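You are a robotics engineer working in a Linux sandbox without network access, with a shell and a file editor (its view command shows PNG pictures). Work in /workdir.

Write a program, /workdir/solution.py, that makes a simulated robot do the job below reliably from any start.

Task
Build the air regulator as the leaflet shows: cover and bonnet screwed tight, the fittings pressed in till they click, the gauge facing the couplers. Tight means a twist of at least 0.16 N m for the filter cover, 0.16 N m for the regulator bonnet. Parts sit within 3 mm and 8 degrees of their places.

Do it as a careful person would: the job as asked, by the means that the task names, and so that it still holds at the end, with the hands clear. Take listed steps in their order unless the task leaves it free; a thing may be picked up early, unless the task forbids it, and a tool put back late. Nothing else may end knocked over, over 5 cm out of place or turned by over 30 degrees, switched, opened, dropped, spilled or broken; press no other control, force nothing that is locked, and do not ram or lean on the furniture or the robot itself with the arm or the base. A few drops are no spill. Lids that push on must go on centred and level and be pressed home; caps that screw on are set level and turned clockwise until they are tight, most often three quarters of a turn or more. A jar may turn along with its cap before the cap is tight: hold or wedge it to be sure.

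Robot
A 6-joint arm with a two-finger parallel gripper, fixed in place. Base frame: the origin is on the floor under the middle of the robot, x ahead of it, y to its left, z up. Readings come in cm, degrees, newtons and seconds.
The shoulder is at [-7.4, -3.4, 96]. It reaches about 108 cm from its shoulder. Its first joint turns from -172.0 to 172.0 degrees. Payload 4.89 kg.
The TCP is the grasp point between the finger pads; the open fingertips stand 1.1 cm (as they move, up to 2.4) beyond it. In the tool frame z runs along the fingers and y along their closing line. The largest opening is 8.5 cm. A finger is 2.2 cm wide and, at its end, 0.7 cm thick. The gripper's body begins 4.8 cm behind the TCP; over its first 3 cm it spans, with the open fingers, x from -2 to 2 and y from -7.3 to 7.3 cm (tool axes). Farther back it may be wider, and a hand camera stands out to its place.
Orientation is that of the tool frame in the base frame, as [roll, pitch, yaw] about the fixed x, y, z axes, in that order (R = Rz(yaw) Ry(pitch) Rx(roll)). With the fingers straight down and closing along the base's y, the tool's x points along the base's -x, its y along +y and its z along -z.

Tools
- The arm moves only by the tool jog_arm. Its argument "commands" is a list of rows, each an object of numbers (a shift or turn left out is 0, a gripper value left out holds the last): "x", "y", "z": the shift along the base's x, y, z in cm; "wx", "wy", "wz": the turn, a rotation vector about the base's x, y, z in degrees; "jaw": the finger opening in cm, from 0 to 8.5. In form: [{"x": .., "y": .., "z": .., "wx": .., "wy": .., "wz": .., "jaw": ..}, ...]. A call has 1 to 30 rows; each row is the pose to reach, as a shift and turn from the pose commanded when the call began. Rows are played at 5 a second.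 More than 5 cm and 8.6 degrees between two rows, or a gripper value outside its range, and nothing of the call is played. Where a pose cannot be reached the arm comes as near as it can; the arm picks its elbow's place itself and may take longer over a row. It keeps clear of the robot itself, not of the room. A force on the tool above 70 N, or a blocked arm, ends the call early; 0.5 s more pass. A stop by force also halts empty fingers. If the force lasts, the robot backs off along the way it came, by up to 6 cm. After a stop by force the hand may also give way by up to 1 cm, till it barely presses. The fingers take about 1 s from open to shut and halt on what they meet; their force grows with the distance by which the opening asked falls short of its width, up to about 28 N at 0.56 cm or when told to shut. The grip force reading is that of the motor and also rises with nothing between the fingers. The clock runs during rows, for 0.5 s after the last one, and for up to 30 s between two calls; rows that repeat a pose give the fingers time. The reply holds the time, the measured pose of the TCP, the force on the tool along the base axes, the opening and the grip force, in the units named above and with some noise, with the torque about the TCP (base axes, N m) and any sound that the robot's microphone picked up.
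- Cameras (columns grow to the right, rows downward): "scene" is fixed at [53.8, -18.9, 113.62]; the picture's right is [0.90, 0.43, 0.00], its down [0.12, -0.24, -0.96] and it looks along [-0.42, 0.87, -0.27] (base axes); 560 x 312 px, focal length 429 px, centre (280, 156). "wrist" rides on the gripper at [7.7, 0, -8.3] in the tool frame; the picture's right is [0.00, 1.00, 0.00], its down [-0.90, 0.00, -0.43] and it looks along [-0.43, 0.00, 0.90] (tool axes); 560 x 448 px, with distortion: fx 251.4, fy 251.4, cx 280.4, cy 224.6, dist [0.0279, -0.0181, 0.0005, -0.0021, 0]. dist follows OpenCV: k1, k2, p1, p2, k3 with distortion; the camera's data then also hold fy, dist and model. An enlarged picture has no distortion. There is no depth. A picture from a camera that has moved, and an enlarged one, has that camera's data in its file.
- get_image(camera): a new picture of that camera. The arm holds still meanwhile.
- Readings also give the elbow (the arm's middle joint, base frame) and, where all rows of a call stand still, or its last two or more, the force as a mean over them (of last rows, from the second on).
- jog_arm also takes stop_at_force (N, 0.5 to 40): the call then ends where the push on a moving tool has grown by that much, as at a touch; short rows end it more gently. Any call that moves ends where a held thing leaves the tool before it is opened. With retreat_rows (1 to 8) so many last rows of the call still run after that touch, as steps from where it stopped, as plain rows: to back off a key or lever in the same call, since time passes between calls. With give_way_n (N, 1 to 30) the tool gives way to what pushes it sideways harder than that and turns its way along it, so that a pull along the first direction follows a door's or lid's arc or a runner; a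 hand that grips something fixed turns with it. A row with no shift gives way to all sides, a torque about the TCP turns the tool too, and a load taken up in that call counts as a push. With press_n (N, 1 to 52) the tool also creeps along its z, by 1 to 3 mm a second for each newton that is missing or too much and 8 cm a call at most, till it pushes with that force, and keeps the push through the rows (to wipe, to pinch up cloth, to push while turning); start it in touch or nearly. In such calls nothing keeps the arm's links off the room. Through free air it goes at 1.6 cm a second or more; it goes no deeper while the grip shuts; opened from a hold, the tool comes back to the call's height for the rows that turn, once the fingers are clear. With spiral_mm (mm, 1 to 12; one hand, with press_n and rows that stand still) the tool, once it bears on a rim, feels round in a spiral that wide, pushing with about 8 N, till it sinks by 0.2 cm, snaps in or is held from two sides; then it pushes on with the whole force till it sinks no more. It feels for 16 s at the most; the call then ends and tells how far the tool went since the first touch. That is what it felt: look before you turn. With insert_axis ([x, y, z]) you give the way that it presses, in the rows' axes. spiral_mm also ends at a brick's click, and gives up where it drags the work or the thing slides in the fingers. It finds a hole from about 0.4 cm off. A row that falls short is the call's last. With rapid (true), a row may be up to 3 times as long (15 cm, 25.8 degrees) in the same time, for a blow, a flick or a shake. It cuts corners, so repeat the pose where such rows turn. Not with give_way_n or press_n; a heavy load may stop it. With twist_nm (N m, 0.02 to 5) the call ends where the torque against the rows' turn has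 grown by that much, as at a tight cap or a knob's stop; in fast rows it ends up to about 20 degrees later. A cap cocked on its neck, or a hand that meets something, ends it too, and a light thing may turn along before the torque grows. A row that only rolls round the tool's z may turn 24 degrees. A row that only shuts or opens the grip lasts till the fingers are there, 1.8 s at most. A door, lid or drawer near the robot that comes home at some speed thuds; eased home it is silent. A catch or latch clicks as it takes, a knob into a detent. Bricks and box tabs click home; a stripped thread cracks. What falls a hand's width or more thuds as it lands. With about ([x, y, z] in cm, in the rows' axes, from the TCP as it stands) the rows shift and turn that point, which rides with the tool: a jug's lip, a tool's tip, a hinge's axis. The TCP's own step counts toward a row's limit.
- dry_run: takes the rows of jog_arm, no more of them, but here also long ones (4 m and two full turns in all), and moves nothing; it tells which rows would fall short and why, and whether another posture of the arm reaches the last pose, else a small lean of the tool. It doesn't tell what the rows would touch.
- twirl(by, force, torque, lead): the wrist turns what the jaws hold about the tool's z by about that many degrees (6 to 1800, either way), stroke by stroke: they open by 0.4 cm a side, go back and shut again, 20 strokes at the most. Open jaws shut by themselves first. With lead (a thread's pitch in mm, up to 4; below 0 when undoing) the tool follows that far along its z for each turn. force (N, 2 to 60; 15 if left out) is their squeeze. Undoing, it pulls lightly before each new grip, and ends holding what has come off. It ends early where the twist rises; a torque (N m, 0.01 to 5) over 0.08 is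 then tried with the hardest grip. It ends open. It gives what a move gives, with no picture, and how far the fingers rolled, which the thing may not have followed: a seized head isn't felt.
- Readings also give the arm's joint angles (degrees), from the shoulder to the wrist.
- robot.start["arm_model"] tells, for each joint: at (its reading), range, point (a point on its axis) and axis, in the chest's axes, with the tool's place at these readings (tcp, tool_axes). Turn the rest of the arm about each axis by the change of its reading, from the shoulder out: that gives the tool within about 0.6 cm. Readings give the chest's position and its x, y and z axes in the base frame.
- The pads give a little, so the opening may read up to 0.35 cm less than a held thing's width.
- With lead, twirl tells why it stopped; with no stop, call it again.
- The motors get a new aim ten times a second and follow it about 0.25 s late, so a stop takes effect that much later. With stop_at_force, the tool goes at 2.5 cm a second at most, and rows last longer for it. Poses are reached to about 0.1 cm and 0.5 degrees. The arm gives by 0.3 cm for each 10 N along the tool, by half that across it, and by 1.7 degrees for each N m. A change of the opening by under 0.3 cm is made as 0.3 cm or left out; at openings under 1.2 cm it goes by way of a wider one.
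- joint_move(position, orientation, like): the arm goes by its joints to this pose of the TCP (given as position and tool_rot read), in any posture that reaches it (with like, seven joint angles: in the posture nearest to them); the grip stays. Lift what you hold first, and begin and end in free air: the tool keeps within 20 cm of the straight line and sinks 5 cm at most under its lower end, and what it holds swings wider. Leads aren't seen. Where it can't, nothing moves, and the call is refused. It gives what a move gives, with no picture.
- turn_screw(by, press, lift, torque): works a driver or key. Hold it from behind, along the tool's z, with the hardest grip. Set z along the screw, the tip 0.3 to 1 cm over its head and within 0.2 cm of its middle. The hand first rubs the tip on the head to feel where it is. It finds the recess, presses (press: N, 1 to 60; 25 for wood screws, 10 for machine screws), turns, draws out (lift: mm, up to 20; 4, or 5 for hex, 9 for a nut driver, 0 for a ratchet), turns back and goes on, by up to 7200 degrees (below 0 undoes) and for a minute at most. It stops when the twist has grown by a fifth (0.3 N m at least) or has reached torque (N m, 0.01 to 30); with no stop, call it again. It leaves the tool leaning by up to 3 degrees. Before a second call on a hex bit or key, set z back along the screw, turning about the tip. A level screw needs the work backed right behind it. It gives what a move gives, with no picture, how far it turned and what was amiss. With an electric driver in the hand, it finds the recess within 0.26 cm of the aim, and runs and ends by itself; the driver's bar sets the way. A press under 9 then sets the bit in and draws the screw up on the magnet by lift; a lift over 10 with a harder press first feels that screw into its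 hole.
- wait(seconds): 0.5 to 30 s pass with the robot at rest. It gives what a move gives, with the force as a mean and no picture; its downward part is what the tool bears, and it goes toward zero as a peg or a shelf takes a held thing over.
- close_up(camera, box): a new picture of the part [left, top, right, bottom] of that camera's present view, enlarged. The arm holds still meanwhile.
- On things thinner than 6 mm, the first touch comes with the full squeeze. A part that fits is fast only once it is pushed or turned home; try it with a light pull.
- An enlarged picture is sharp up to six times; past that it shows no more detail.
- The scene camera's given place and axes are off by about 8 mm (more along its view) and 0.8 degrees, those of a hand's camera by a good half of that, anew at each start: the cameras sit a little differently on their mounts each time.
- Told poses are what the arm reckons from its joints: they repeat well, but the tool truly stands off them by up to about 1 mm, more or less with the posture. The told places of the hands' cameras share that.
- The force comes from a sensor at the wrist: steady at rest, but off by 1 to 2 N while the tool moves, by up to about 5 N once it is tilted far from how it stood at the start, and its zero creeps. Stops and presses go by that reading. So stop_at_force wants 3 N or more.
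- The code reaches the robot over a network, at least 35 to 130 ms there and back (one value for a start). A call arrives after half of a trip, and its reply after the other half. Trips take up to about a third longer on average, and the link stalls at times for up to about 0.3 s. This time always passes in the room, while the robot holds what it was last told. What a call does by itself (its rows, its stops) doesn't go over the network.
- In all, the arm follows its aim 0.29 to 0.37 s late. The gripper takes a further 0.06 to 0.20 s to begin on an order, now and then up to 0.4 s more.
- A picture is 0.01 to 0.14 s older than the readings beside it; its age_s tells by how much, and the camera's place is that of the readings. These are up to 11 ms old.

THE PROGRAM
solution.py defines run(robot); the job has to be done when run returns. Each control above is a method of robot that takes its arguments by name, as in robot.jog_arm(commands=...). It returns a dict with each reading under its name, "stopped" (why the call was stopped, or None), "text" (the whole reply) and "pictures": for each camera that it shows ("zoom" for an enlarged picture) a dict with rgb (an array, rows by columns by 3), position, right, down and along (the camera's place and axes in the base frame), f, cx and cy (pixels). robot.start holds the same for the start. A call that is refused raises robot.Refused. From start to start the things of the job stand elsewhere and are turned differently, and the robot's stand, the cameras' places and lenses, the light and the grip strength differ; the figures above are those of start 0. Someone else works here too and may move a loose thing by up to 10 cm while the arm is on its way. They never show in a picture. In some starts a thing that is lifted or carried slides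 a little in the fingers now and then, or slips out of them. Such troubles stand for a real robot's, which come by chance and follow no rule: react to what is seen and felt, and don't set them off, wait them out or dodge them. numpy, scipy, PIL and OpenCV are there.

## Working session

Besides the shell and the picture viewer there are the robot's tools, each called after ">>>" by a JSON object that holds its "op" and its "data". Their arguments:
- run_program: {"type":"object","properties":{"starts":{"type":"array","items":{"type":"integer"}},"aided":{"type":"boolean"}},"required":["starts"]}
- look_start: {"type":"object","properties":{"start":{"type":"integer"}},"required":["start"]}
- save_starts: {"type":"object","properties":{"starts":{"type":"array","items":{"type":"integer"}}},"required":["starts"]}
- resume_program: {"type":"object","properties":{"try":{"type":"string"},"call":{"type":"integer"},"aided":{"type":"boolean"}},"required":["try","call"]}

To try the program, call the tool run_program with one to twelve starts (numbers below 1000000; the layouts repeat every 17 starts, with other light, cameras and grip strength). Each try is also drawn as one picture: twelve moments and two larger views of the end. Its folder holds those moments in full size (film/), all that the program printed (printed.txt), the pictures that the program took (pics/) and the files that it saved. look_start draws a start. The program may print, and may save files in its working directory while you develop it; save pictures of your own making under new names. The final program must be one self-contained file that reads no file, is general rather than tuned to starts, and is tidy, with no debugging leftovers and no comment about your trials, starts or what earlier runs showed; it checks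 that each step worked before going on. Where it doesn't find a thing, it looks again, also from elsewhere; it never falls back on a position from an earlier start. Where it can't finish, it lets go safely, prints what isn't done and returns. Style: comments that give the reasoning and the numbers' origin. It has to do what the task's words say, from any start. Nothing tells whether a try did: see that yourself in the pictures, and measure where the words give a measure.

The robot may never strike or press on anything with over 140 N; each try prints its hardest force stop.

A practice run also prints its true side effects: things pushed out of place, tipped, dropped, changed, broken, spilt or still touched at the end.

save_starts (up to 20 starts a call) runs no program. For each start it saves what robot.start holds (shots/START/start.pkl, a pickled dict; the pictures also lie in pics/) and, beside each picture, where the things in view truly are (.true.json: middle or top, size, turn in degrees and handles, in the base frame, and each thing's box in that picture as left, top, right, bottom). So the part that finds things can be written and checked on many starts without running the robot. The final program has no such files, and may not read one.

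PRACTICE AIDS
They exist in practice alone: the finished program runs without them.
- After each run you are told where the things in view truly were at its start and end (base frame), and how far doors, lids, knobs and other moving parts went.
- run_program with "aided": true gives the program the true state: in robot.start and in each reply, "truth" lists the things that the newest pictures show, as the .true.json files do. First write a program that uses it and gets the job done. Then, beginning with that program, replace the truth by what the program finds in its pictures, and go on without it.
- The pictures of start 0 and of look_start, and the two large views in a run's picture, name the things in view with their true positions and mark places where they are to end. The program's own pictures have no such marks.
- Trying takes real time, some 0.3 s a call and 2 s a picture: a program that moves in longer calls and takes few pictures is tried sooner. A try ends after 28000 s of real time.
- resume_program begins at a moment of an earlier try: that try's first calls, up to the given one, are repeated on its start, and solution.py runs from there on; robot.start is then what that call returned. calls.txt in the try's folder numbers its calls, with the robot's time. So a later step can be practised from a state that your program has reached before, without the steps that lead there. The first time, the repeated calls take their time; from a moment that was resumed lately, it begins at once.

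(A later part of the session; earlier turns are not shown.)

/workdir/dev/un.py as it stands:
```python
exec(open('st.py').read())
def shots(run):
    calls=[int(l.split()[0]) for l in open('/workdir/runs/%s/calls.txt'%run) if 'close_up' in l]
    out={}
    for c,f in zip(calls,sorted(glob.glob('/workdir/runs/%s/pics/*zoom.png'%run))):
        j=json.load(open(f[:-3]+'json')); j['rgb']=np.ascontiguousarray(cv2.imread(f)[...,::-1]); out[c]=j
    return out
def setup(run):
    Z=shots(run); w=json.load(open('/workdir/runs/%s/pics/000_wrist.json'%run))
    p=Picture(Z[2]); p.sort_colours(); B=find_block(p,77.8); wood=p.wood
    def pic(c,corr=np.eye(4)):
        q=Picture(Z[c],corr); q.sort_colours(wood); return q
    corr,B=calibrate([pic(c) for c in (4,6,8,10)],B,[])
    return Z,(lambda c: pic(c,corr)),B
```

```bash
cd /workdir/dev; ls; wc -l p*.py; cat p70_job.py
```

```text
base0.py
cal.pkl
cal11.pkl
close.pkl
col.pkl
e1.py
e10.py
e11.py
e12.py
e13.py
e14.py
e15.py
e16.py
e17.py
e18.py
e19.py
e2.py
e20.py
e21.py
e22.py
e23.py
e24.py
e25.py
e26.py
e27.py
e28.py
e29.py
e3.py
e30.py
e31.py
e32.py
e33.py
e34.py
e35.py
e4.py
e5.py
e6.py
e7.py
e8.py
e9.py
ed.py
final.py
geo.py
lib.py
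mk.sh
mont.py
n.sh
p00_head.py
p10_arm.py
p20_shapes.py
p30_vision.py
p40_scene.py
p45_find.py
p50_hand.py
p60_grasps.py
p70_job.py
poses.pkl
rs.py
scenes.pkl
st.py
t1.py
t2.py
t3.py
t4.py
t5.py
t6.py
tmp_pic.py
un.py
v1.py
v2.py
v2final.py
v3.py
v3final.py
v4.py
v5.py
v6.py
v7.py
x0.py
x1.py
x1a.py
x2.py
x3.py
x5.py
x6.py
x7.py
    28 p00_head.py
   218 p10_arm.py
   325 p20_shapes.py
   263 p30_vision.py
   130 p40_scene.py
   249 p45_find.py
   192 p50_hand.py
   220 p60_grasps.py
   650 p70_job.py
  2275 total

# ----------------------------------------------------------------------------
# Keeping track of the workplace
# ----------------------------------------------------------------------------

class Lookout:
    """Takes the pictures from which the scene is built and kept up to date."""

    TABLE = 75.0  # an ordinary table's height; it only aims the first pictures
    HALF_WIDTH = 48.0  # the workplace to either side of the block; a wall and other work lie beyond

    def __init__(self, hand):
        self.hand, self.scene = hand, None

    def front(self):
        return azimuth(-self.scene.block[:3, 1])

    def sweep_for_block(self):
        """Sweep the table from high up till the block shows. Returns its rough pose."""
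        for radius, bearing in itertools.product((64, 48, 80), (58, 20, 40, 90, -15, -50)):
            try:
                self.hand.face(heading(bearing) * radius + UP * self.TABLE, 50, [bearing + 180])
            except Trouble:
                continue
            picture = self.hand.shoot()
            block = find_block(picture, self.TABLE + BLOCK_HEIGHT)
            if block is not None:
                self.hand.wood = picture.wood
                return block
        raise Trouble("the block was not found")

    def set_up(self):
        """Find the block, and calibrate the camera on its rings and on the fingers."""
        hand = self.hand
        block = self.sweep_for_block()
        self.scene = hand.scene = Scene(block)
        # Till the leaflet has been seen, the hand keeps out of the room behind the block.
        self.scene.surroundings = [Solid(block @ pose((0, 40, 0)), (90, 22, 26))]
        views, pads = [], []
        for side, lean, distance in ((85, 0, 24), (0, 0, 32), (-85, 0, 24), (0, 35, 22)):
            try:
                hand.face(self.scene.port("yellow")[:3, 3], distance,
                          [self.front() + side, self.front() + 0.7 * side], (lean, lean + 10))
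            except Trouble:
                continue
            views.append(hand.shoot(carry(block, list(itertools.product((-9, 9), (-6, 5), (0,))))))
        for gap in (3.0, 7.5):
            hand.go([hand.aim] * 3, gap)
            tip = fingertip(gap)
            corners = list(itertools.product((PAD_HALF,), (-gap / 2 - 1.4, gap / 2 + 1.4), (tip + 0.4, tip - 4.3)))
            pads.append((hand.shoot(carry(hand.tool, corners)), hand.tool, hand.gap))
        hand.correction, block = calibrate(views, block, pads)
        surroundings = self.scene.surroundings
        self.scene = hand.scene = Scene(block)
        self.scene.surroundings = surroundings

    def survey(self, side=0, distance=44):
        """Look over the whole workplace: the stands, the leaflet and the loose parts."""
        scene, pictures = self.scene, []
        for x, y in ((0, -12), (-33, -12), (-33, 13), (0, 13), (33, 13), (33, -12)):
            spot = carry(scene.block, (x, y, -BLOCK_HEIGHT))
            try:
                yaws = [self.front() + side + k for k in (0, 30, -30)] + [azimuth(spot) + 180]
                self.hand.face(spot, distance, yaws)
            except Trouble:
                continue
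            pictures.append(self.hand.shoot())
        table = TableMap(pictures, scene.block)
        leaflet = table.leaflet() if pictures else []
        if not leaflet:
            raise Trouble("the leaflet was not found")
        scene.surroundings = table.stands() + leaflet
        right = Solid(scene.block @ pose((self.HALF_WIDTH + 26, 0, 0)), (20, 100, 8))
        scene.surroundings.append(right)
        take_stock(scene, pictures)
        # A part that lies farther out shows that there is room for a hand over it.
        reach = min([carry(inverse(scene.block) @ place, part.middle)[0] for part, place in scene.places.items()],
                    default=0)
        scene.surroundings.append(Solid(scene.block @ pose((min(-self.HALF_WIDTH, reach - 9) - 20, 0, 0)),
                                        (20, 100, 100)))

    def look_at(self, point, field, distance=27, side=0, leans=(0, 12, 24, 36, 46)):
        """Two pictures of the `field`, from places 12 cm apart; the second gives depth."""
        hand, towards = self.hand, azimuth(point - self.hand.kinematics.base) + 180
        hand.face(point, distance, [towards + side + k for k in (0, 25, -25, 50, -50)], leans)
        pictures = [hand.shoot(field)]
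        for step in (-12, 12, -7, 7):
            goal = shifted(hand.aim, step * hand.aim[:3, 1])
            if hand.reaches([goal])[0] and hand.way_to(goal):
                hand.travel(goal)
                return pictures + [hand.shoot(field)]
        return pictures

    def confirm(self, part):
        """Look closely at the place where a loose part should be. Returns whether it is there."""
        scene = self.scene
        for side in (0, 45):
            if part in scene.places:
                self.hand.last_seen = last = carry(scene.places[part], part.middle)
                pictures = self.look_at(last, around(last, 7), side=side)
                seen = take_stock(scene, pictures)
                # One that has moved far was seen from the side only.
                if part in seen and math.dist(last, carry(scene.places[part], part.middle)) < 4:
                    # A wrong posture can match the colours, but it does not match half of the outline.
                    _, score, quality = settle(pictures, part, scene.places[part], 0.2, behind(scene.solids(part)),
                                               scene.table)
                    note("confirm", part=part.name, score=score, q=quality, place=scene.places[part])
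                    if quality < 0.45:
                        self.search_on_top(part, pictures, score)
                    return True
        return False

    def search_near(self, part, side):
        """Look round the place where a part was last seen: on the table, then on top of things."""
        if self.hand.last_seen is not None:
            spot = self.hand.last_seen * (1, 1, 0) + UP * self.scene.table
            pictures = self.look_at(spot, around(spot, 15), 38, side)
            if part not in take_stock(self.scene, pictures) and side:
                self.search_on_top(part, pictures)

    def search_on_top(self, part, pictures, to_beat=0.55):
        score, place = find_perched(self.scene, pictures, part)
        note("perched", part=part.name, score=score, **({} if place is None else dict(place=place)))
        if score > to_beat:
            self.scene.places[part] = place

    def search_block(self, part, side):
        """Look whether a part has dropped into its port, or onto the block."""
        pictures = self.look_at_block(side=side)
        seat = self.scene.port(part.port, part.seat + 0.5)
        if not self.find_in_port(pictures, part, spins(seat, 30 if part is GAUGE else 360)):
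            self.search_on_top(part, pictures)

    def find(self, part):
        """Look closely at a part. Where it is not, look round that place, on the block and everywhere."""
        searches = [lambda: None, lambda: self.search_near(part, 0), lambda: self.search_block(part, 0), self.survey,
                    lambda: self.search_near(part, 70), lambda: self.search_block(part, -70),
                    lambda: self.survey(70, 40)]
        for search in searches:
            search()
            if part in self.scene.fitted or self.confirm(part):
                return
        raise Trouble(f"the {part.name} was not found")

    def fit_block(self, pictures, hiders=(), reach=0.6):
        """Follow the block, which is loose. Returns whether it showed where it should."""
        scene = self.scene
        hidden = behind([*hiders, *scene.on_block()])
        block, quality = fit(pictures, BLOCK_MARKS, scene.block, on_level(reach, 5 * reach), hidden)
        found = quality > 0.42 and rings_match(pictures, block, hidden)
        note("block", q=quality, found=found, shift=(block - scene.block)[:3, 3], turn=gap_between(block, scene.block)[1])
        if found:
            scene.move_block(block)
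        return found

    def look_at_block(self, side=0):
        """Two pictures of the block, to which it is fitted anew."""
        scene, hand = self.scene, self.hand
        for _ in range(2):
            corners = carry(scene.block, list(itertools.product((-11.5, 11.5), (-6, 6), (0, 6))))
            pictures = self.look_at(scene.block[:3, 3], corners, 30, side, (12, 24, 0, 36))
            if self.fit_block(pictures) or self.fit_block(pictures, reach=2.0):
                return pictures
            hand.face(scene.block[:3, 3], 44, [self.front(), self.front() + 30, self.front() - 30])
            block = find_block(hand.shoot(), scene.block[2, 3])
            if block is not None:
                scene.move_block(shifted(block, UP * (scene.block - block)[2, 3]))
        raise Trouble("the block was lost from sight")

    def measure(self, pictures, part, expected):
        """The score of a part in its port, and its pose there."""
        scene, port = self.scene, self.scene.port(part.port)
        hidden = behind(scene.fixed(part))
        shifts = [slide(axis, reach) for axis, reach in zip(np.eye(3), (0.4, 0.4, 0.8))]
        turns = [swing(UP, 20)] if part is GAUGE else []
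        place, _ = fit(pictures, part, expected, shifts + turns, hidden)
        place, quality = fit(pictures, part, place, [np.multiply(row, 0.3) for row in shifts + turns]
                             + [swing(axis, 5) for axis in np.eye(3)[:2]], hidden)
        score = rate(pictures, part, place, quality, hidden, alone=False)
        local = inverse(port) @ place
        off = carry(local, part.middle) - part.middle
        note("measure", part=part.name, q=quality, score=score, off=off, tilt=angle_between(place[:3, 2], UP),
             yaw=azimuth(local[:3, 0]))
        return score * (math.hypot(*off[:2]) < 0.3), port @ pose(UP * off[2], turn(UP * azimuth(local[:3, 0])))

    def find_in_port(self, pictures, part, starts):
        """Returns whether the pictures show the part in its port; it then counts as fitted."""
        score, place = max((self.measure(pictures, part, start) for start in starts), key=lambda pair: pair[0])
        if score > 0.48:
            self.scene.places[part] = place
            self.scene.fitted.add(part)
        return score > 0.48

    def check(self, *parts):
        """Look whether the parts sit in their ports. One that shows from neither side counts as lost."""
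        scene = self.scene
        scene.fitted.update(parts)
        for side in (0, 50, -50):
            pictures = self.look_at_block(side=side)
            # A gauge that was taken edge on may have its dial on either side.
            parts = [part for part in parts if not self.find_in_port(
                pictures, part, spins(scene.places[part], 180 if part is GAUGE else 360))]
            if not parts:
                return
        for part in parts:
            scene.fitted.discard(part)
            self.hand.last_seen = scene.places.pop(part)[:3, 3]
        raise Trouble(f"the {parts[0].name} is not in its port")


# ----------------------------------------------------------------------------
# The job
# ----------------------------------------------------------------------------

class Fitter:
    """Brings the parts to their ports and makes them fast."""

    TWIST = 0.25  # N m: half as much again as the task asks for
    PITCH = 1.6  # mm: a cap sinks by its 0.5 cm in about 1100 degrees

    def __init__(self, hand, lookout):
        self.hand, self.lookout, self.scene = hand, lookout, lookout.scene
        self.traced = None  # the held part's edges, as they showed when it was taken
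        self.taken_at = None  # the tool's pose at that time
        self.clicks = 0  # how many clicks had been heard before the newest part came to its port
        self.rolled = 0.0  # how far the newest cap has been turned on
        self.cocked = None  # a cap that went tight before it was down

    # -- Taking and leaving ---------------------------------------------------

    def hiders(self, part):
        return behind(fingers(self.hand.tool, self.hand.gap) + self.scene.fixed(part))

    def picture_of(self, part, place):
        return self.hand.shoot(around(carry(place, part.middle), part.length / 2 + 1.5))

    def rise(self):
        """Straight up, till the hand is clear of the loose parts, and by 2 cm at least."""
        hand = self.hand
        height = max(2, hand.cruising(hand.aim, outline(hand.jaw, hand.held, hand.grip)))
        hand.go(line(hand.aim, shifted(hand.aim, UP * height), 1.5))

    def close_on(self, part, tool, width):
        """Come straight down to `tool` and shut the fingers."""
        hand = self.hand
        if hand.go(line(hand.aim, tool, 0.5), stop_at_force=6):
            hand.stops.append(hand.tool)
            self.rise()
            raise Trouble(f"the fingers met something on the way to the {part.name}")
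        hand.go([tool] * 3, max(0, width - 1))
        note("closed", gap=hand.gap, width=width, force=hand.force)
        if not -0.4 < hand.gap - width < 0.25:
            hand.stops.append(tool)
            hand.go([tool] * 2, max(hand.gap, width) + LETTING_GO)
            self.rise()
            raise Trouble(f"the fingers missed the {part.name}")

    def take(self, part, grasp):
        hand, place = self.hand, grasp.place
        hand.travel(shifted(grasp.tool, UP * max(3, hand.cruising(grasp.tool, outline(grasp.opening)))),
                    grasp.opening)
        # Someone may have moved it meanwhile; and from here the camera sees it best.
        picture = self.picture_of(part, place)
        found, _, quality = settle([picture], part, place, 0.4, self.hiders(part), self.scene.table)
        distance, angle = gap_between(found @ pose(part.middle), place @ pose(part.middle))
        note("hover", part=part.name, score=quality, distance=distance, angle=angle, place=found)
        # In the hand's shadow colours tell little, so the outline decides.
        if quality < 0.4 or distance > 0.45 or angle > 7:
            hand.stops.append(grasp.tool)
< truncated lines 366-459 >
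        looked = False
        for _ in range(4):
            planner.refresh()
            seat = planner.seat_for(hand.grip, hand.width, hand.aim)
            if seat is None:
                raise Trouble(f"there is no room to set the {part.name} in")
            over = shifted(seat, UP * (self.entry(part) + 2 - release_height(part))) @ inverse(hand.grip)
            hand.travel(shifted(over, UP * max(0, hand.cruising(over, outline(hand.gap, part, hand.grip)))))
            block, grip = scene.block, hand.grip
            picture = hand.shoot(around(scene.port(part.port)[:3, 3], 7))
            hiders = fingers(hand.tool, hand.gap) + solids_of(part, hand.tool @ grip)
            if not self.lookout.fit_block([picture], hiders) and not looked:
                # The block has moved, or too little of it shows past the fingers.
                self.lookout.look_at_block()
                looked = True
                continue
            self.check_grip()
            seat = scene.block @ inverse(block) @ seat
            distance, angle = gap_between(over, shifted(seat, UP * (self.entry(part) + 2 - release_height(part)))
                                          @ inverse(hand.grip))
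            if distance < 0.4 and angle < 3:
                return seat
        raise Trouble(f"the {part.name} does not stay still over its port")

    def set_in(self, planner):
        """Lower the held part into its port and let it go."""
        hand, part = self.hand, self.hand.held
        entry, release = self.entry(part), release_height(part)
        # A cap goes down till it rests on its thread.
        beyond = 0.2 if part.kind == "cap" else 0.0
        # The part's height is known to about 0.27 cm. A fitting is brought nearer than that,
        # since it springs back out if it is let go with its O-ring on the port's rim.
        slack = 0.12 if part.kind == "fitting" else 0.27

        def height():
            return self.scene.over_block(hand.tool @ hand.grip)

        def caught(by):
            return release + by < height() < entry + 0.15

        for _ in range(2):
            goal = shifted(self.aim_at_port(planner), -UP * beyond) @ inverse(hand.grip)
            near = shifted(goal, UP * (entry + 0.4 - release + beyond))
            above = shifted(goal, UP * (hand.aim - goal)[2, 3])
            hand.go([above])
            hand.go(line(above, near, 0.5) + line(near, goal, 0.15), stop_at_force=4)
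            note("lowered", part=part.name, stopped=hand.reply["stopped"], height=height(), force=hand.force)
            # A chamfer takes 7 N to draw the loose block into line, and an O-ring 9 N to enter.
            # The arm gives under that, so it is told to go the rest of the way once more.
            stopped = None
            for _ in range(3):
                if caught(slack) and not stopped:
                    stopped = hand.go(line(hand.aim, shifted(hand.aim, UP * (goal - hand.tool)[2, 3]), 0.1),
                                      stop_at_force=13)
                    note("firmer", stopped=stopped, height=height(), force=hand.force)
            if caught(0.27):
                hand.go([hand.aim] * 2, press_n=12, spiral_mm=4, insert_axis=[0, 0, -1])
                hand.aim = hand.tool
                note("spiral", height=height(), force=hand.force, text=hand.reply["stopped"])
            if height() <= release + 0.27:
                return self.let_go()
            self.rise()
        raise Trouble(f"the {part.name} does not go into its port")

    def shove(self, part):
        """Move a part that the fingers cannot get round into the open, with their shut tips."""
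        hand, place = self.hand, self.scene.places[part]
        tool, move = Planner(hand, part).shove(place)
        if tool is None:
            raise Trouble(f"the {part.name} cannot be taken where it lies")
        note("shove", move=move, tool=tool)
        hand.travel(shifted(tool, UP * max(2, hand.cruising(tool, outline(0.0)))), 0.0)
        touched = hand.go(line(hand.aim, tool, 0.2), stop_at_force=4)
        start = shifted(hand.aim, -UP * 0.2) if touched else tool  # the arm's give turns 0.2 cm into 5 N
        hand.go([start] * 2 + line(start, shifted(start, move), 0.25), stop_at_force=8 + 5 * bool(touched))
        note("shoved", force=hand.force, stopped=hand.reply["stopped"], tool=hand.tool)
        self.scene.places[part] = shifted(place, (hand.tool - tool)[:3, 3] * (1, 1, 0))
        self.rise()

    def make_room(self, part):
        """Lay a neighbour aside that keeps the fingers from the part, or else shove the part."""
        scene = self.scene
        here = carry(scene.places[part], part.middle)
        near = [other for other in scene.places if other is not part and other not in scene.fitted
                and math.dist(here, carry(scene.places[other], other.middle)) < 7]
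        for other in sorted(near, key=lambda other: math.dist(here, carry(scene.places[other], other.middle))):
            planner = Planner(self.hand, other)
            _, grasp, goal = planner.detour(planner.picks(scene.places[other]), away=here)
            if grasp is not None:
                self.take(other, grasp)
                return self.lay_down(goal @ inverse(grasp.grip))
        self.shove(part)

    def bring(self, part):
        """Find the part, lay it down anew where that is needed, and set it in."""
        scene = self.scene
        for relaid in range(4):
            self.lookout.find(part)
            if part in scene.fitted:
                return
            planner = Planner(self.hand, part)
            picks = planner.picks(scene.places[part])
            score, grasp = planner.direct(picks)
            note("plan", part=part.name, picks=len(picks), score=score, lean=grasp and grasp.lean,
                 bite=grasp and grasp.bite, place=scene.places[part])
            if grasp is None or (score < Planner.GOOD and not relaid):
                # A spot that has not served once is not tried again.
                away = carry(scene.places[part], part.middle) if relaid else None
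                better, first, goal = planner.detour(picks, away)
                note("detour", score=better, width=first and first.width, lean=first and first.lean)
                if better > score + 0.3:
                    self.take(part, first)
                    self.lay_down(goal @ inverse(first.grip))
                    continue
            if grasp is None:
                self.make_room(part)
                continue
            self.take(part, grasp)
            self.set_in(planner)
            return self.lookout.check(part)
        raise Trouble(f"the {part.name} does not come to lie well")

    # -- Making fast ----------------------------------------------------------

    def come_over(self, part, tools, gap, costs=0.0):
        """Go over the one of these plumb poses that leaves most room. Returns that pose."""
        hand, planner = self.hand, Planner(self.hand, part)
        q, _ = hand.kinematics.solve(np.concatenate([[hand.aim], tools]))
        merits = merit(planner.room(tools, gap)) - 0.0007 * np.abs(q[1:] - q[0]).sum(1) - costs
        if merits.max() == -np.inf:
            raise Trouble(f"there is no room over the {part.name}")
        tool = tools[merits.argmax()]
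        top = carry(self.scene.places[part], UP * part.length)[2]
        hand.travel(shifted(tool, UP * (top + 1.5 + fingertip(gap) - tool[2, 3])), gap)
        return tool

    def plumb(self, part, height, gap):
        """The tool straight over the part, with the fingertips at that height on it."""
        return self.scene.places[part] @ pose(UP * (height + fingertip(gap)), frame(-UP, (1, 0, 0)))

    def push(self, part, force):
        """Push straight down. Returns whether that force was reached."""
        hand = self.hand
        depth = self.above_seat(part) + hand.GIVE * force + 0.7
        return hand.go(line(hand.aim, shifted(hand.aim, -UP * depth), max(0.1, depth / 29)), stop_at_force=force)

    def press(self, part):
        """Press a fitting home with the shut fingertips."""
        hand = self.hand
        tool = self.come_over(part, spins(self.plumb(part, part.length + 0.3, 0), 15), 0.0)
        for force in (22, 32, 40):
            hand.go(line(hand.aim, tool, 0.5), stop_at_force=6)
            felt = self.push(part, force)
            note("pushed", part=part.name, stopped=felt, heard=hand.reply.get("heard"), force=hand.force,
                 height=hand.tool[2, 3] - self.scene.block[2, 3])
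            hand.go(line(hand.aim, shifted(tool, UP), 1.0))
            if self.has_clicked():
                self.scene.places[part] = shifted(self.scene.places[part], -UP * self.above_seat(part))
                return
        # A push fit takes 30 N at most: if it lies on its seat now, only the sound was missed.
        self.lookout.check(part)
        if not felt or self.above_seat(part) > 0.2:
            raise Trouble(f"the {part.name} did not click")
        print(f"The {part.name} is on its seat, but no click was heard.")

    def face_gauge(self):
        """Take the gauge by its flat faces, turn its dial to the front and press it home."""
        hand, scene, hold = self.hand, self.scene, GAUGE.holds[1]
        place = scene.places[GAUGE]
        tools = spins(self.plumb(GAUGE, 4.2, hold.width) @ pose(rotation=turn(UP * 90)), 180)
        ends = scene.port("gauge", scene.over_block(place)) @ inverse(place) @ tools
        (q, _), (q_end, _) = hand.kinematics.solve(tools), hand.kinematics.solve(ends)
        costs = 0.005 * np.abs(q_end - q).sum(1) + np.where(hand.reaches(ends), 0, np.inf)
        tool = self.come_over(GAUGE, tools, hold.width + 1.6, costs)
        self.close_on(GAUGE, tool, hold.width)
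        end = scene.port("gauge", scene.over_block(place)) @ inverse(place) @ tool
        hand.go(thinned(tool, hand.sweep(tool, end)) + [end], twist_nm=0.3)
        note("turned", stopped=hand.reply["stopped"], torque=hand.reply["wrist_torque"])
        scene.places[GAUGE] = hand.tool @ inverse(tool) @ place
        if not self.has_clicked() and self.dial_error() < 4:
            self.push(GAUGE, 22)
        hand.go([hand.aim] * 3, hold.width + 1.2)
        hand.go(line(hand.aim, shifted(hand.aim, UP * 4), 1.0))
        self.lookout.check(GAUGE)
        if self.dial_error() > 4:
            raise Trouble("the gauge does not face the couplers")

    def screw(self, part):
        """Screw a cap on from above till the wrist feels the twist."""
        hand, hold = self.hand, part.holds[0]
        planner = Planner(hand, part)
        # Between strokes the fingers open by up to 1 cm a side, and they go all the way round.
        for bite in (2.6, 2.2, 1.9, 1.6, 1.3):
            tools = spins(self.plumb(part, hold.line[-1, 2] - bite, hold.width), 15)
            rooms = planner.room(pose(-UP * THREAD) @ tools, hold.width + 2)
            if rooms[rooms > -np.inf].min(initial=1) > LEAST_ROOM:
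                break
        tool = self.come_over(part, tools, hold.width + 1.4)
        self.close_on(part, tool, hold.width)
        if part is self.cocked:
            # Turned back, it drops level onto its thread.
            hand.twirl(by=-720, force=20, lead=-self.PITCH)
            hand.go(line(hand.aim, shifted(hand.aim, UP * (tool - hand.aim)[2, 3]), 0.15), stop_at_force=4)
            self.rolled = 0.0
        for _ in range(4):
            tight = "torque asked" in hand.twirl(by=600, force=20, torque=self.TWIST, lead=self.PITCH)
            self.rolled += hand.reply.get("fingers rolled", 0.0)
            if tight:
                break
        hand.go(line(hand.aim, shifted(hand.aim, UP * 5), 1.0))
        self.lookout.check(part)
        # The thread has three turns. A cap that is tight within two, and still high, sits cocked.
        self.cocked = part if tight and self.rolled < 720 and self.above_seat(part) > 0.1 else None
        if not tight or self.cocked:
            raise Trouble(f"the {part.name} is not screwed home")

    def has_clicked(self):
        return self.hand.clicks > self.clicks

    def above_seat(self, part):
        return self.scene.over_block(self.scene.places[part]) - part.seat

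    def dial_error(self):
        return angle_between(self.scene.places[GAUGE][:3, 0], self.scene.port("gauge")[:3, 0])

    def is_placed(self, part):
        """Whether the newest look showed the part on its seat, and the dial within half of the task's
        8 degrees. Pictures tell a height to 0.3 cm; a part that has caught on something is 0.6 cm high or more."""
        return (part in self.scene.fitted and self.above_seat(part) < 0.45
                and (part is not GAUGE or self.dial_error() < 4))

    def install(self, part):
        scene = self.scene
        if part in scene.fitted:
            self.lookout.check(part)
        else:
            self.clicks, self.rolled = self.hand.clicks, 0.0
            self.bring(part)
        if part is GAUGE and not (self.has_clicked() and self.is_placed(part)):
            self.face_gauge()
        if part.kind == "cap":
            self.screw(part)
        elif part.kind == "fitting" and not (self.has_clicked() and self.is_placed(part)):
            self.press(part)
        if not self.is_placed(part):
            if part.kind == "insert":
                scene.fitted.discard(part)  # it has to be taken and set in anew
            raise Trouble(f"the {part.name} is not down on its seat")
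        scene.places[part] = shifted(scene.places[part], -UP * self.above_seat(part))


def persist(step, tries, recover=lambda: None):
    """Run a step till it goes through without trouble."""
    for left in reversed(range(tries)):
        try:
            return step()
        except Trouble as trouble:
            print("Trouble:", trouble)
            with contextlib.suppress(Trouble):
                recover()
            if not left:
                raise


def run(robot):
    hand = Hand(robot)
    lookout, undone = Lookout(hand), list(PARTS)
    try:
        persist(lookout.set_up, 3)
        persist(lookout.survey, 2)
        fitter = Fitter(hand, lookout)
        for _ in range(3):
            for part in list(undone):
                hand.stops.clear()
                persist(functools.partial(fitter.install, part), 15, fitter.recover)
                undone.remove(part)
                print("Fitted:", part.name)
            # The last look, from well above the block, also leaves the hand clear of it.
            outer = [part for part in PARTS if part.kind != "insert"]
            with contextlib.suppress(Trouble):
                lookout.check(*outer)
            undone = [part for part in outer if not fitter.is_placed(part)]
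            if not undone:
                break
    except Trouble as trouble:
        print("Stopped:", trouble)
    print("Not done: " + ", ".join(part.name for part in undone) if undone else "The regulator is built.")
```

```bash
cd /workdir/dev; sed -n 262,372p p70_job.py; cat x6.py; cat x5.py; cat mk.sh; cat e34.py
```

```text
        # Someone may have moved it meanwhile; and from here the camera sees it best.
        picture = self.picture_of(part, place)
        found, _, quality = settle([picture], part, place, 0.4, self.hiders(part), self.scene.table)
        distance, angle = gap_between(found @ pose(part.middle), place @ pose(part.middle))
        note("hover", part=part.name, score=quality, distance=distance, angle=angle, place=found)
        # In the hand's shadow colours tell little, so the outline decides.
        if quality < 0.4 or distance > 0.45 or angle > 7:
            hand.stops.append(grasp.tool)
            raise Trouble(f"the {part.name} is no longer where it was")
        tool = found @ inverse(grasp.grip)
        hand.go([shifted(tool, UP * (hand.aim - tool)[2, 3])])
        self.close_on(part, tool, grasp.width)
        del self.scene.places[part]
        hand.held, hand.width, self.taken_at = part, grasp.width, tool
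        picture = self.picture_of(part, found)
        # The fingers have centred the part, but its height is still that of its rest.
        held = hand.tool @ grasp.grip
        held = shifted(held, UP * (carry(found, part.middle) - carry(held, part.middle))[2])
        hand.grip = inverse(hand.tool) @ held
        self.traced = trace(picture, part, held, self.hiders(part))

    def check_grip(self):
        """Measure how the part has slid between the pads, which keep it in the tool's x-z plane."""
        hand, part = self.hand, self.hand.held
        held, hidden = hand.tool @ hand.grip, self.hiders(part)
        picture = self.picture_of(part, held)
        x, y, z = hand.tool[:3, :3].T

        def slides(shape, reach):
            # The gauge's round case can also roll between the pads.
            roll = swing(held[:3, 0], 20 * reach, held[:3, :3] @ (shape.middle - DIAL))
            return [slide(x, reach), slide(z, reach)] + [roll] * (part is GAUGE)

        quality = 0.0
        for reach in (0.4, 1.0) if self.traced else ():
            place, quality = fit([picture], self.traced, held, slides(self.traced, reach))
            # A swing hardly shows on a part that faces the camera, so it has to fit clearly better.
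            swung, better = fit([picture], self.traced, held, slides(self.traced, reach) + [swing(y, 20 * reach)])
            if better > quality + 0.04:
                place, quality = swung, better
            if quality > 0.65:
                break
        note("grip", part=part.name, q=quality, n=self.traced and len(self.traced.points))
        if quality <= 0.65:
            starts = [turned(shifted(held, step * held[:3, 2]), y * angle, hand.tool[:3, 3] + z)
                      for step in (0, -0.8, 0.8) for angle in (0, -15, 15, -30, 30)]
            fits = [fit([picture], part, start, slides(part, 0.6) + [swing(y, 10)], hidden) for start in starts]
            score, place = max(((rate([picture], part, *found, hidden, alone=False), found[0]) for found in fits),
                               key=lambda pair: pair[0])
            note("grip anew", score=score)
            if score < 0.55:
                raise Trouble(f"the {part.name} cannot be made out in the fingers")
            self.traced = trace(picture, part, place, hidden)
        note("slid", tip=(inverse(hand.tool) @ place - hand.grip)[:3, 3], angle=gap_between(place, held)[1])
        hand.grip = inverse(hand.tool) @ place

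    def let_go(self):
        """Take the load off the held part, open the fingers and lift them over it."""
        hand, part = self.hand, self.hand.held
        if (hand.tool - hand.aim)[2, 3] > 0.1:
            hand.go([shifted(hand.aim, UP * (hand.tool - hand.aim)[2, 3])])
        self.scene.places[part], hand.held = hand.tool @ hand.grip, None
        hand.go([hand.aim] * 3, hand.width + LETTING_GO)
        top = carry(self.scene.places[part], part.points)[:, 2].max()
        lowest = carry(hand.aim, outline(hand.jaw)[:, :3])[:, 2].min()
        hand.go(line(hand.aim, shifted(hand.aim, UP * max(1, top - lowest + 1)), 1.0))

    def lay_down(self, tool):
        """Lower the held part to the tool pose `tool`, or till it touches, and let it go."""
        hand = self.hand
        hand.travel(shifted(tool, UP * max(2, hand.cruising(tool, outline(hand.gap, hand.held, hand.grip)))))
        hand.go(line(hand.aim, shifted(tool, UP * 1.0), 0.5) + line(shifted(tool, UP * 1.0), tool, 0.15),
                stop_at_force=4)
        self.let_go()

    def recover(self):
        """After a trouble, let go of a fitted part, and leave a held one where it was taken, or
        failing that right below the hand."""
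        hand = self.hand
        if hand.held is None and hand.gap > hand.jaw + 0.3:
            hand.go([hand.aim] * 3, hand.gap + LETTING_GO)
        try:
            if hand.held is not None:
                self.rise()
                self.lay_down(self.taken_at)
                hand.stops.append(self.taken_at)
        except Trouble:
            if hand.held is not None:
                drop = carry(hand.tool @ hand.grip, hand.held.points)[:, 2].min() - self.scene.table
                hand.go(line(hand.aim, shifted(hand.aim, -UP * drop), 0.3), stop_at_force=4)
                self.let_go()

    # -- Setting in -----------------------------------------------------------

    def entry(self, part):
        """The height at which a part's lower end can first meet something in its port."""
        tops = [other.seat + other.length for other in self.scene.fitted if other.port == part.port]
        return max(tops + [NECK_HEIGHT if part.port in NECKS else 0.0])

    def aim_at_port(self, planner):
        """Hold the part over its port, as the pictures from there show both. Returns its pose when set in."""
        hand, scene, part = self.hand, self.scene, self.hand.held
        looked = False
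        for _ in range(4):
            planner.refresh()
            seat = planner.seat_for(hand.grip, hand.width, hand.aim)
            if seat is None:
                raise Trouble(f"there is no room to set the {part.name} in")
            over = shifted(seat, UP * (self.entry(part) + 2 - release_height(part))) @ inverse(hand.grip)
            hand.travel(shifted(over, UP * max(0, hand.cruising(over, outline(hand.gap, part, hand.grip)))))
            block, grip = scene.block, hand.grip

# fault injection: rare paths
ONCE=set()
def once(k):
    if k in ONCE: return False
    ONCE.add(k); note('INJECT',k=k); return True
_screw=Fitter.screw
def screw(self,part):
    _screw(self,part)
    if once(('cock',part.name)):
        self.cocked=part; raise Trouble('fake cocked')
Fitter.screw=screw
_hc=Fitter.has_clicked
DEAF=[False]
Fitter.has_clicked=lambda self: _hc(self) and not DEAF[0]
_inst=Fitter.install
def install(self,part):
    DEAF[0]=part.name in('pressure gauge','hose nipple'); return _inst(self,part)
Fitter.install=install
_aim=Fitter.aim_at_port
FAIL=[0]
def aim(self,planner):
    if self.hand.held.name=='blue coupler' and once('aim'):
        FAIL[0]=1; raise Trouble('fake aim')
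    if self.hand.held.name in('yellow coupler','filter element') and once(('aim2',self.hand.held.name)):
        _aim(self,planner); raise Trouble('fake aim 2')
    if self.hand.held.name=='red coupler' and once('blocked'): FAIL[0]=2
    return _aim(self,planner)
Fitter.aim_at_port=aim
_lay=Fitter.lay_down
def lay(self,tool):
    if FAIL[0]==1: FAIL[0]=0; raise Trouble('fake lay')
    return _lay(self,tool)
Fitter.lay_down=lay
_play=Arm.play
def play(self,poses,jaw=None,**o):
    if FAIL[0]==2 and len(poses)>6:
        FAIL[0]=0; _play(self,poses[:len(poses)*2//3],jaw,**o); self.aim=self.tool; return 'blocked (fake)'
    return _play(self,poses,jaw,**o)
Arm.play=play

_set_in=Fitter.set_in; _aim=Fitter.aim_at_port; DONE=set(); RNG=[None]
def set_in(self,planner):
    hand=self.hand; part=hand.held
    if RNG[0] is None: RNG[0]=np.random.default_rng(int(abs(self.scene.block[0,3])*1000))
    rng=RNG[0]
    if part not in DONE:
        DONE.add(part); u=rng.random()
        if u<0.45:
            _aim(self,planner); move=heading(rng.uniform(0,360))*rng.uniform(0,4)
            goal=shifted(hand.aim,move)
            if hand.room([goal],outline(hand.width+1.5,part,hand.grip),self.scene.solids(part))[0]>0.2: hand.go([goal]*2)
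            hand.play([hand.aim]*3,hand.width+1.5); hand.held=None; hand.last_seen=carry(hand.tool@hand.grip,part.middle)
            raise Trouble('TEST drop of the '+part.name)
        if u<0.8:
            off=heading(rng.uniform(0,360))*rng.uniform(0.2,0.4); note('TEST offset',off=off)
            def aim(s,p):
                Fitter.aim_at_port=_aim; return shifted(_aim(s,p),off)
            Fitter.aim_at_port=aim
    return _set_in(self,planner)
Fitter.set_in=set_in
#!/bin/sh
cd /workdir/dev; cat p[0-9][0-9]_*.py "$@" > ../solution.py; python -m py_compile ../solution.py
exec(open('un.py').read())
import os
# how well do the pictures of the block tell the dial from the back?
for run in sys.argv[1:]:
    d=pickle.load(open('/workdir/runs/%s/log2.pkl'%run,'rb')); L=d['log']; out=[]
    for l in open('/workdir/runs/%s/notes.txt'%run):
        if ' measure part=pressure gauge' not in l: continue
        n=int(l.split()[0]); cs=[i for i in range(n) if L[i][0]=='close_up'][-2:]
        P=[Picture(L[i][2]['pictures']['zoom'],d['correction']) for i in cs]
        for p in P: p.sort_colours(d['wood'])
        T={t['name']:t for i in cs for t in L[i][2]['truth']}
        if 'regulator block' not in T: continue
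        b=T['regulator block']; B=pose([*b['centre'][:2],d['block'][2,3]],turn(UP*b['yaw']))
        S=Scene(B); lo=Lookout(None); lo.scene=S
        for p in PARTS[:5]: S.places[p]=S.port(p.port,p.seat); S.fitted.add(p)
        lo.fit_block(P)
        yaw=float(l.split(' yaw=')[1].split()[0]); st=S.port('gauge',-1.3)@pose(rotation=turn(UP*yaw))
        out.append('yaw %4.0f: %.2f / %.2f'%(yaw,*[lo.measure(P,GAUGE,x)[0] for x in spins(st,180)]))
    print(run,out,flush=True)
```

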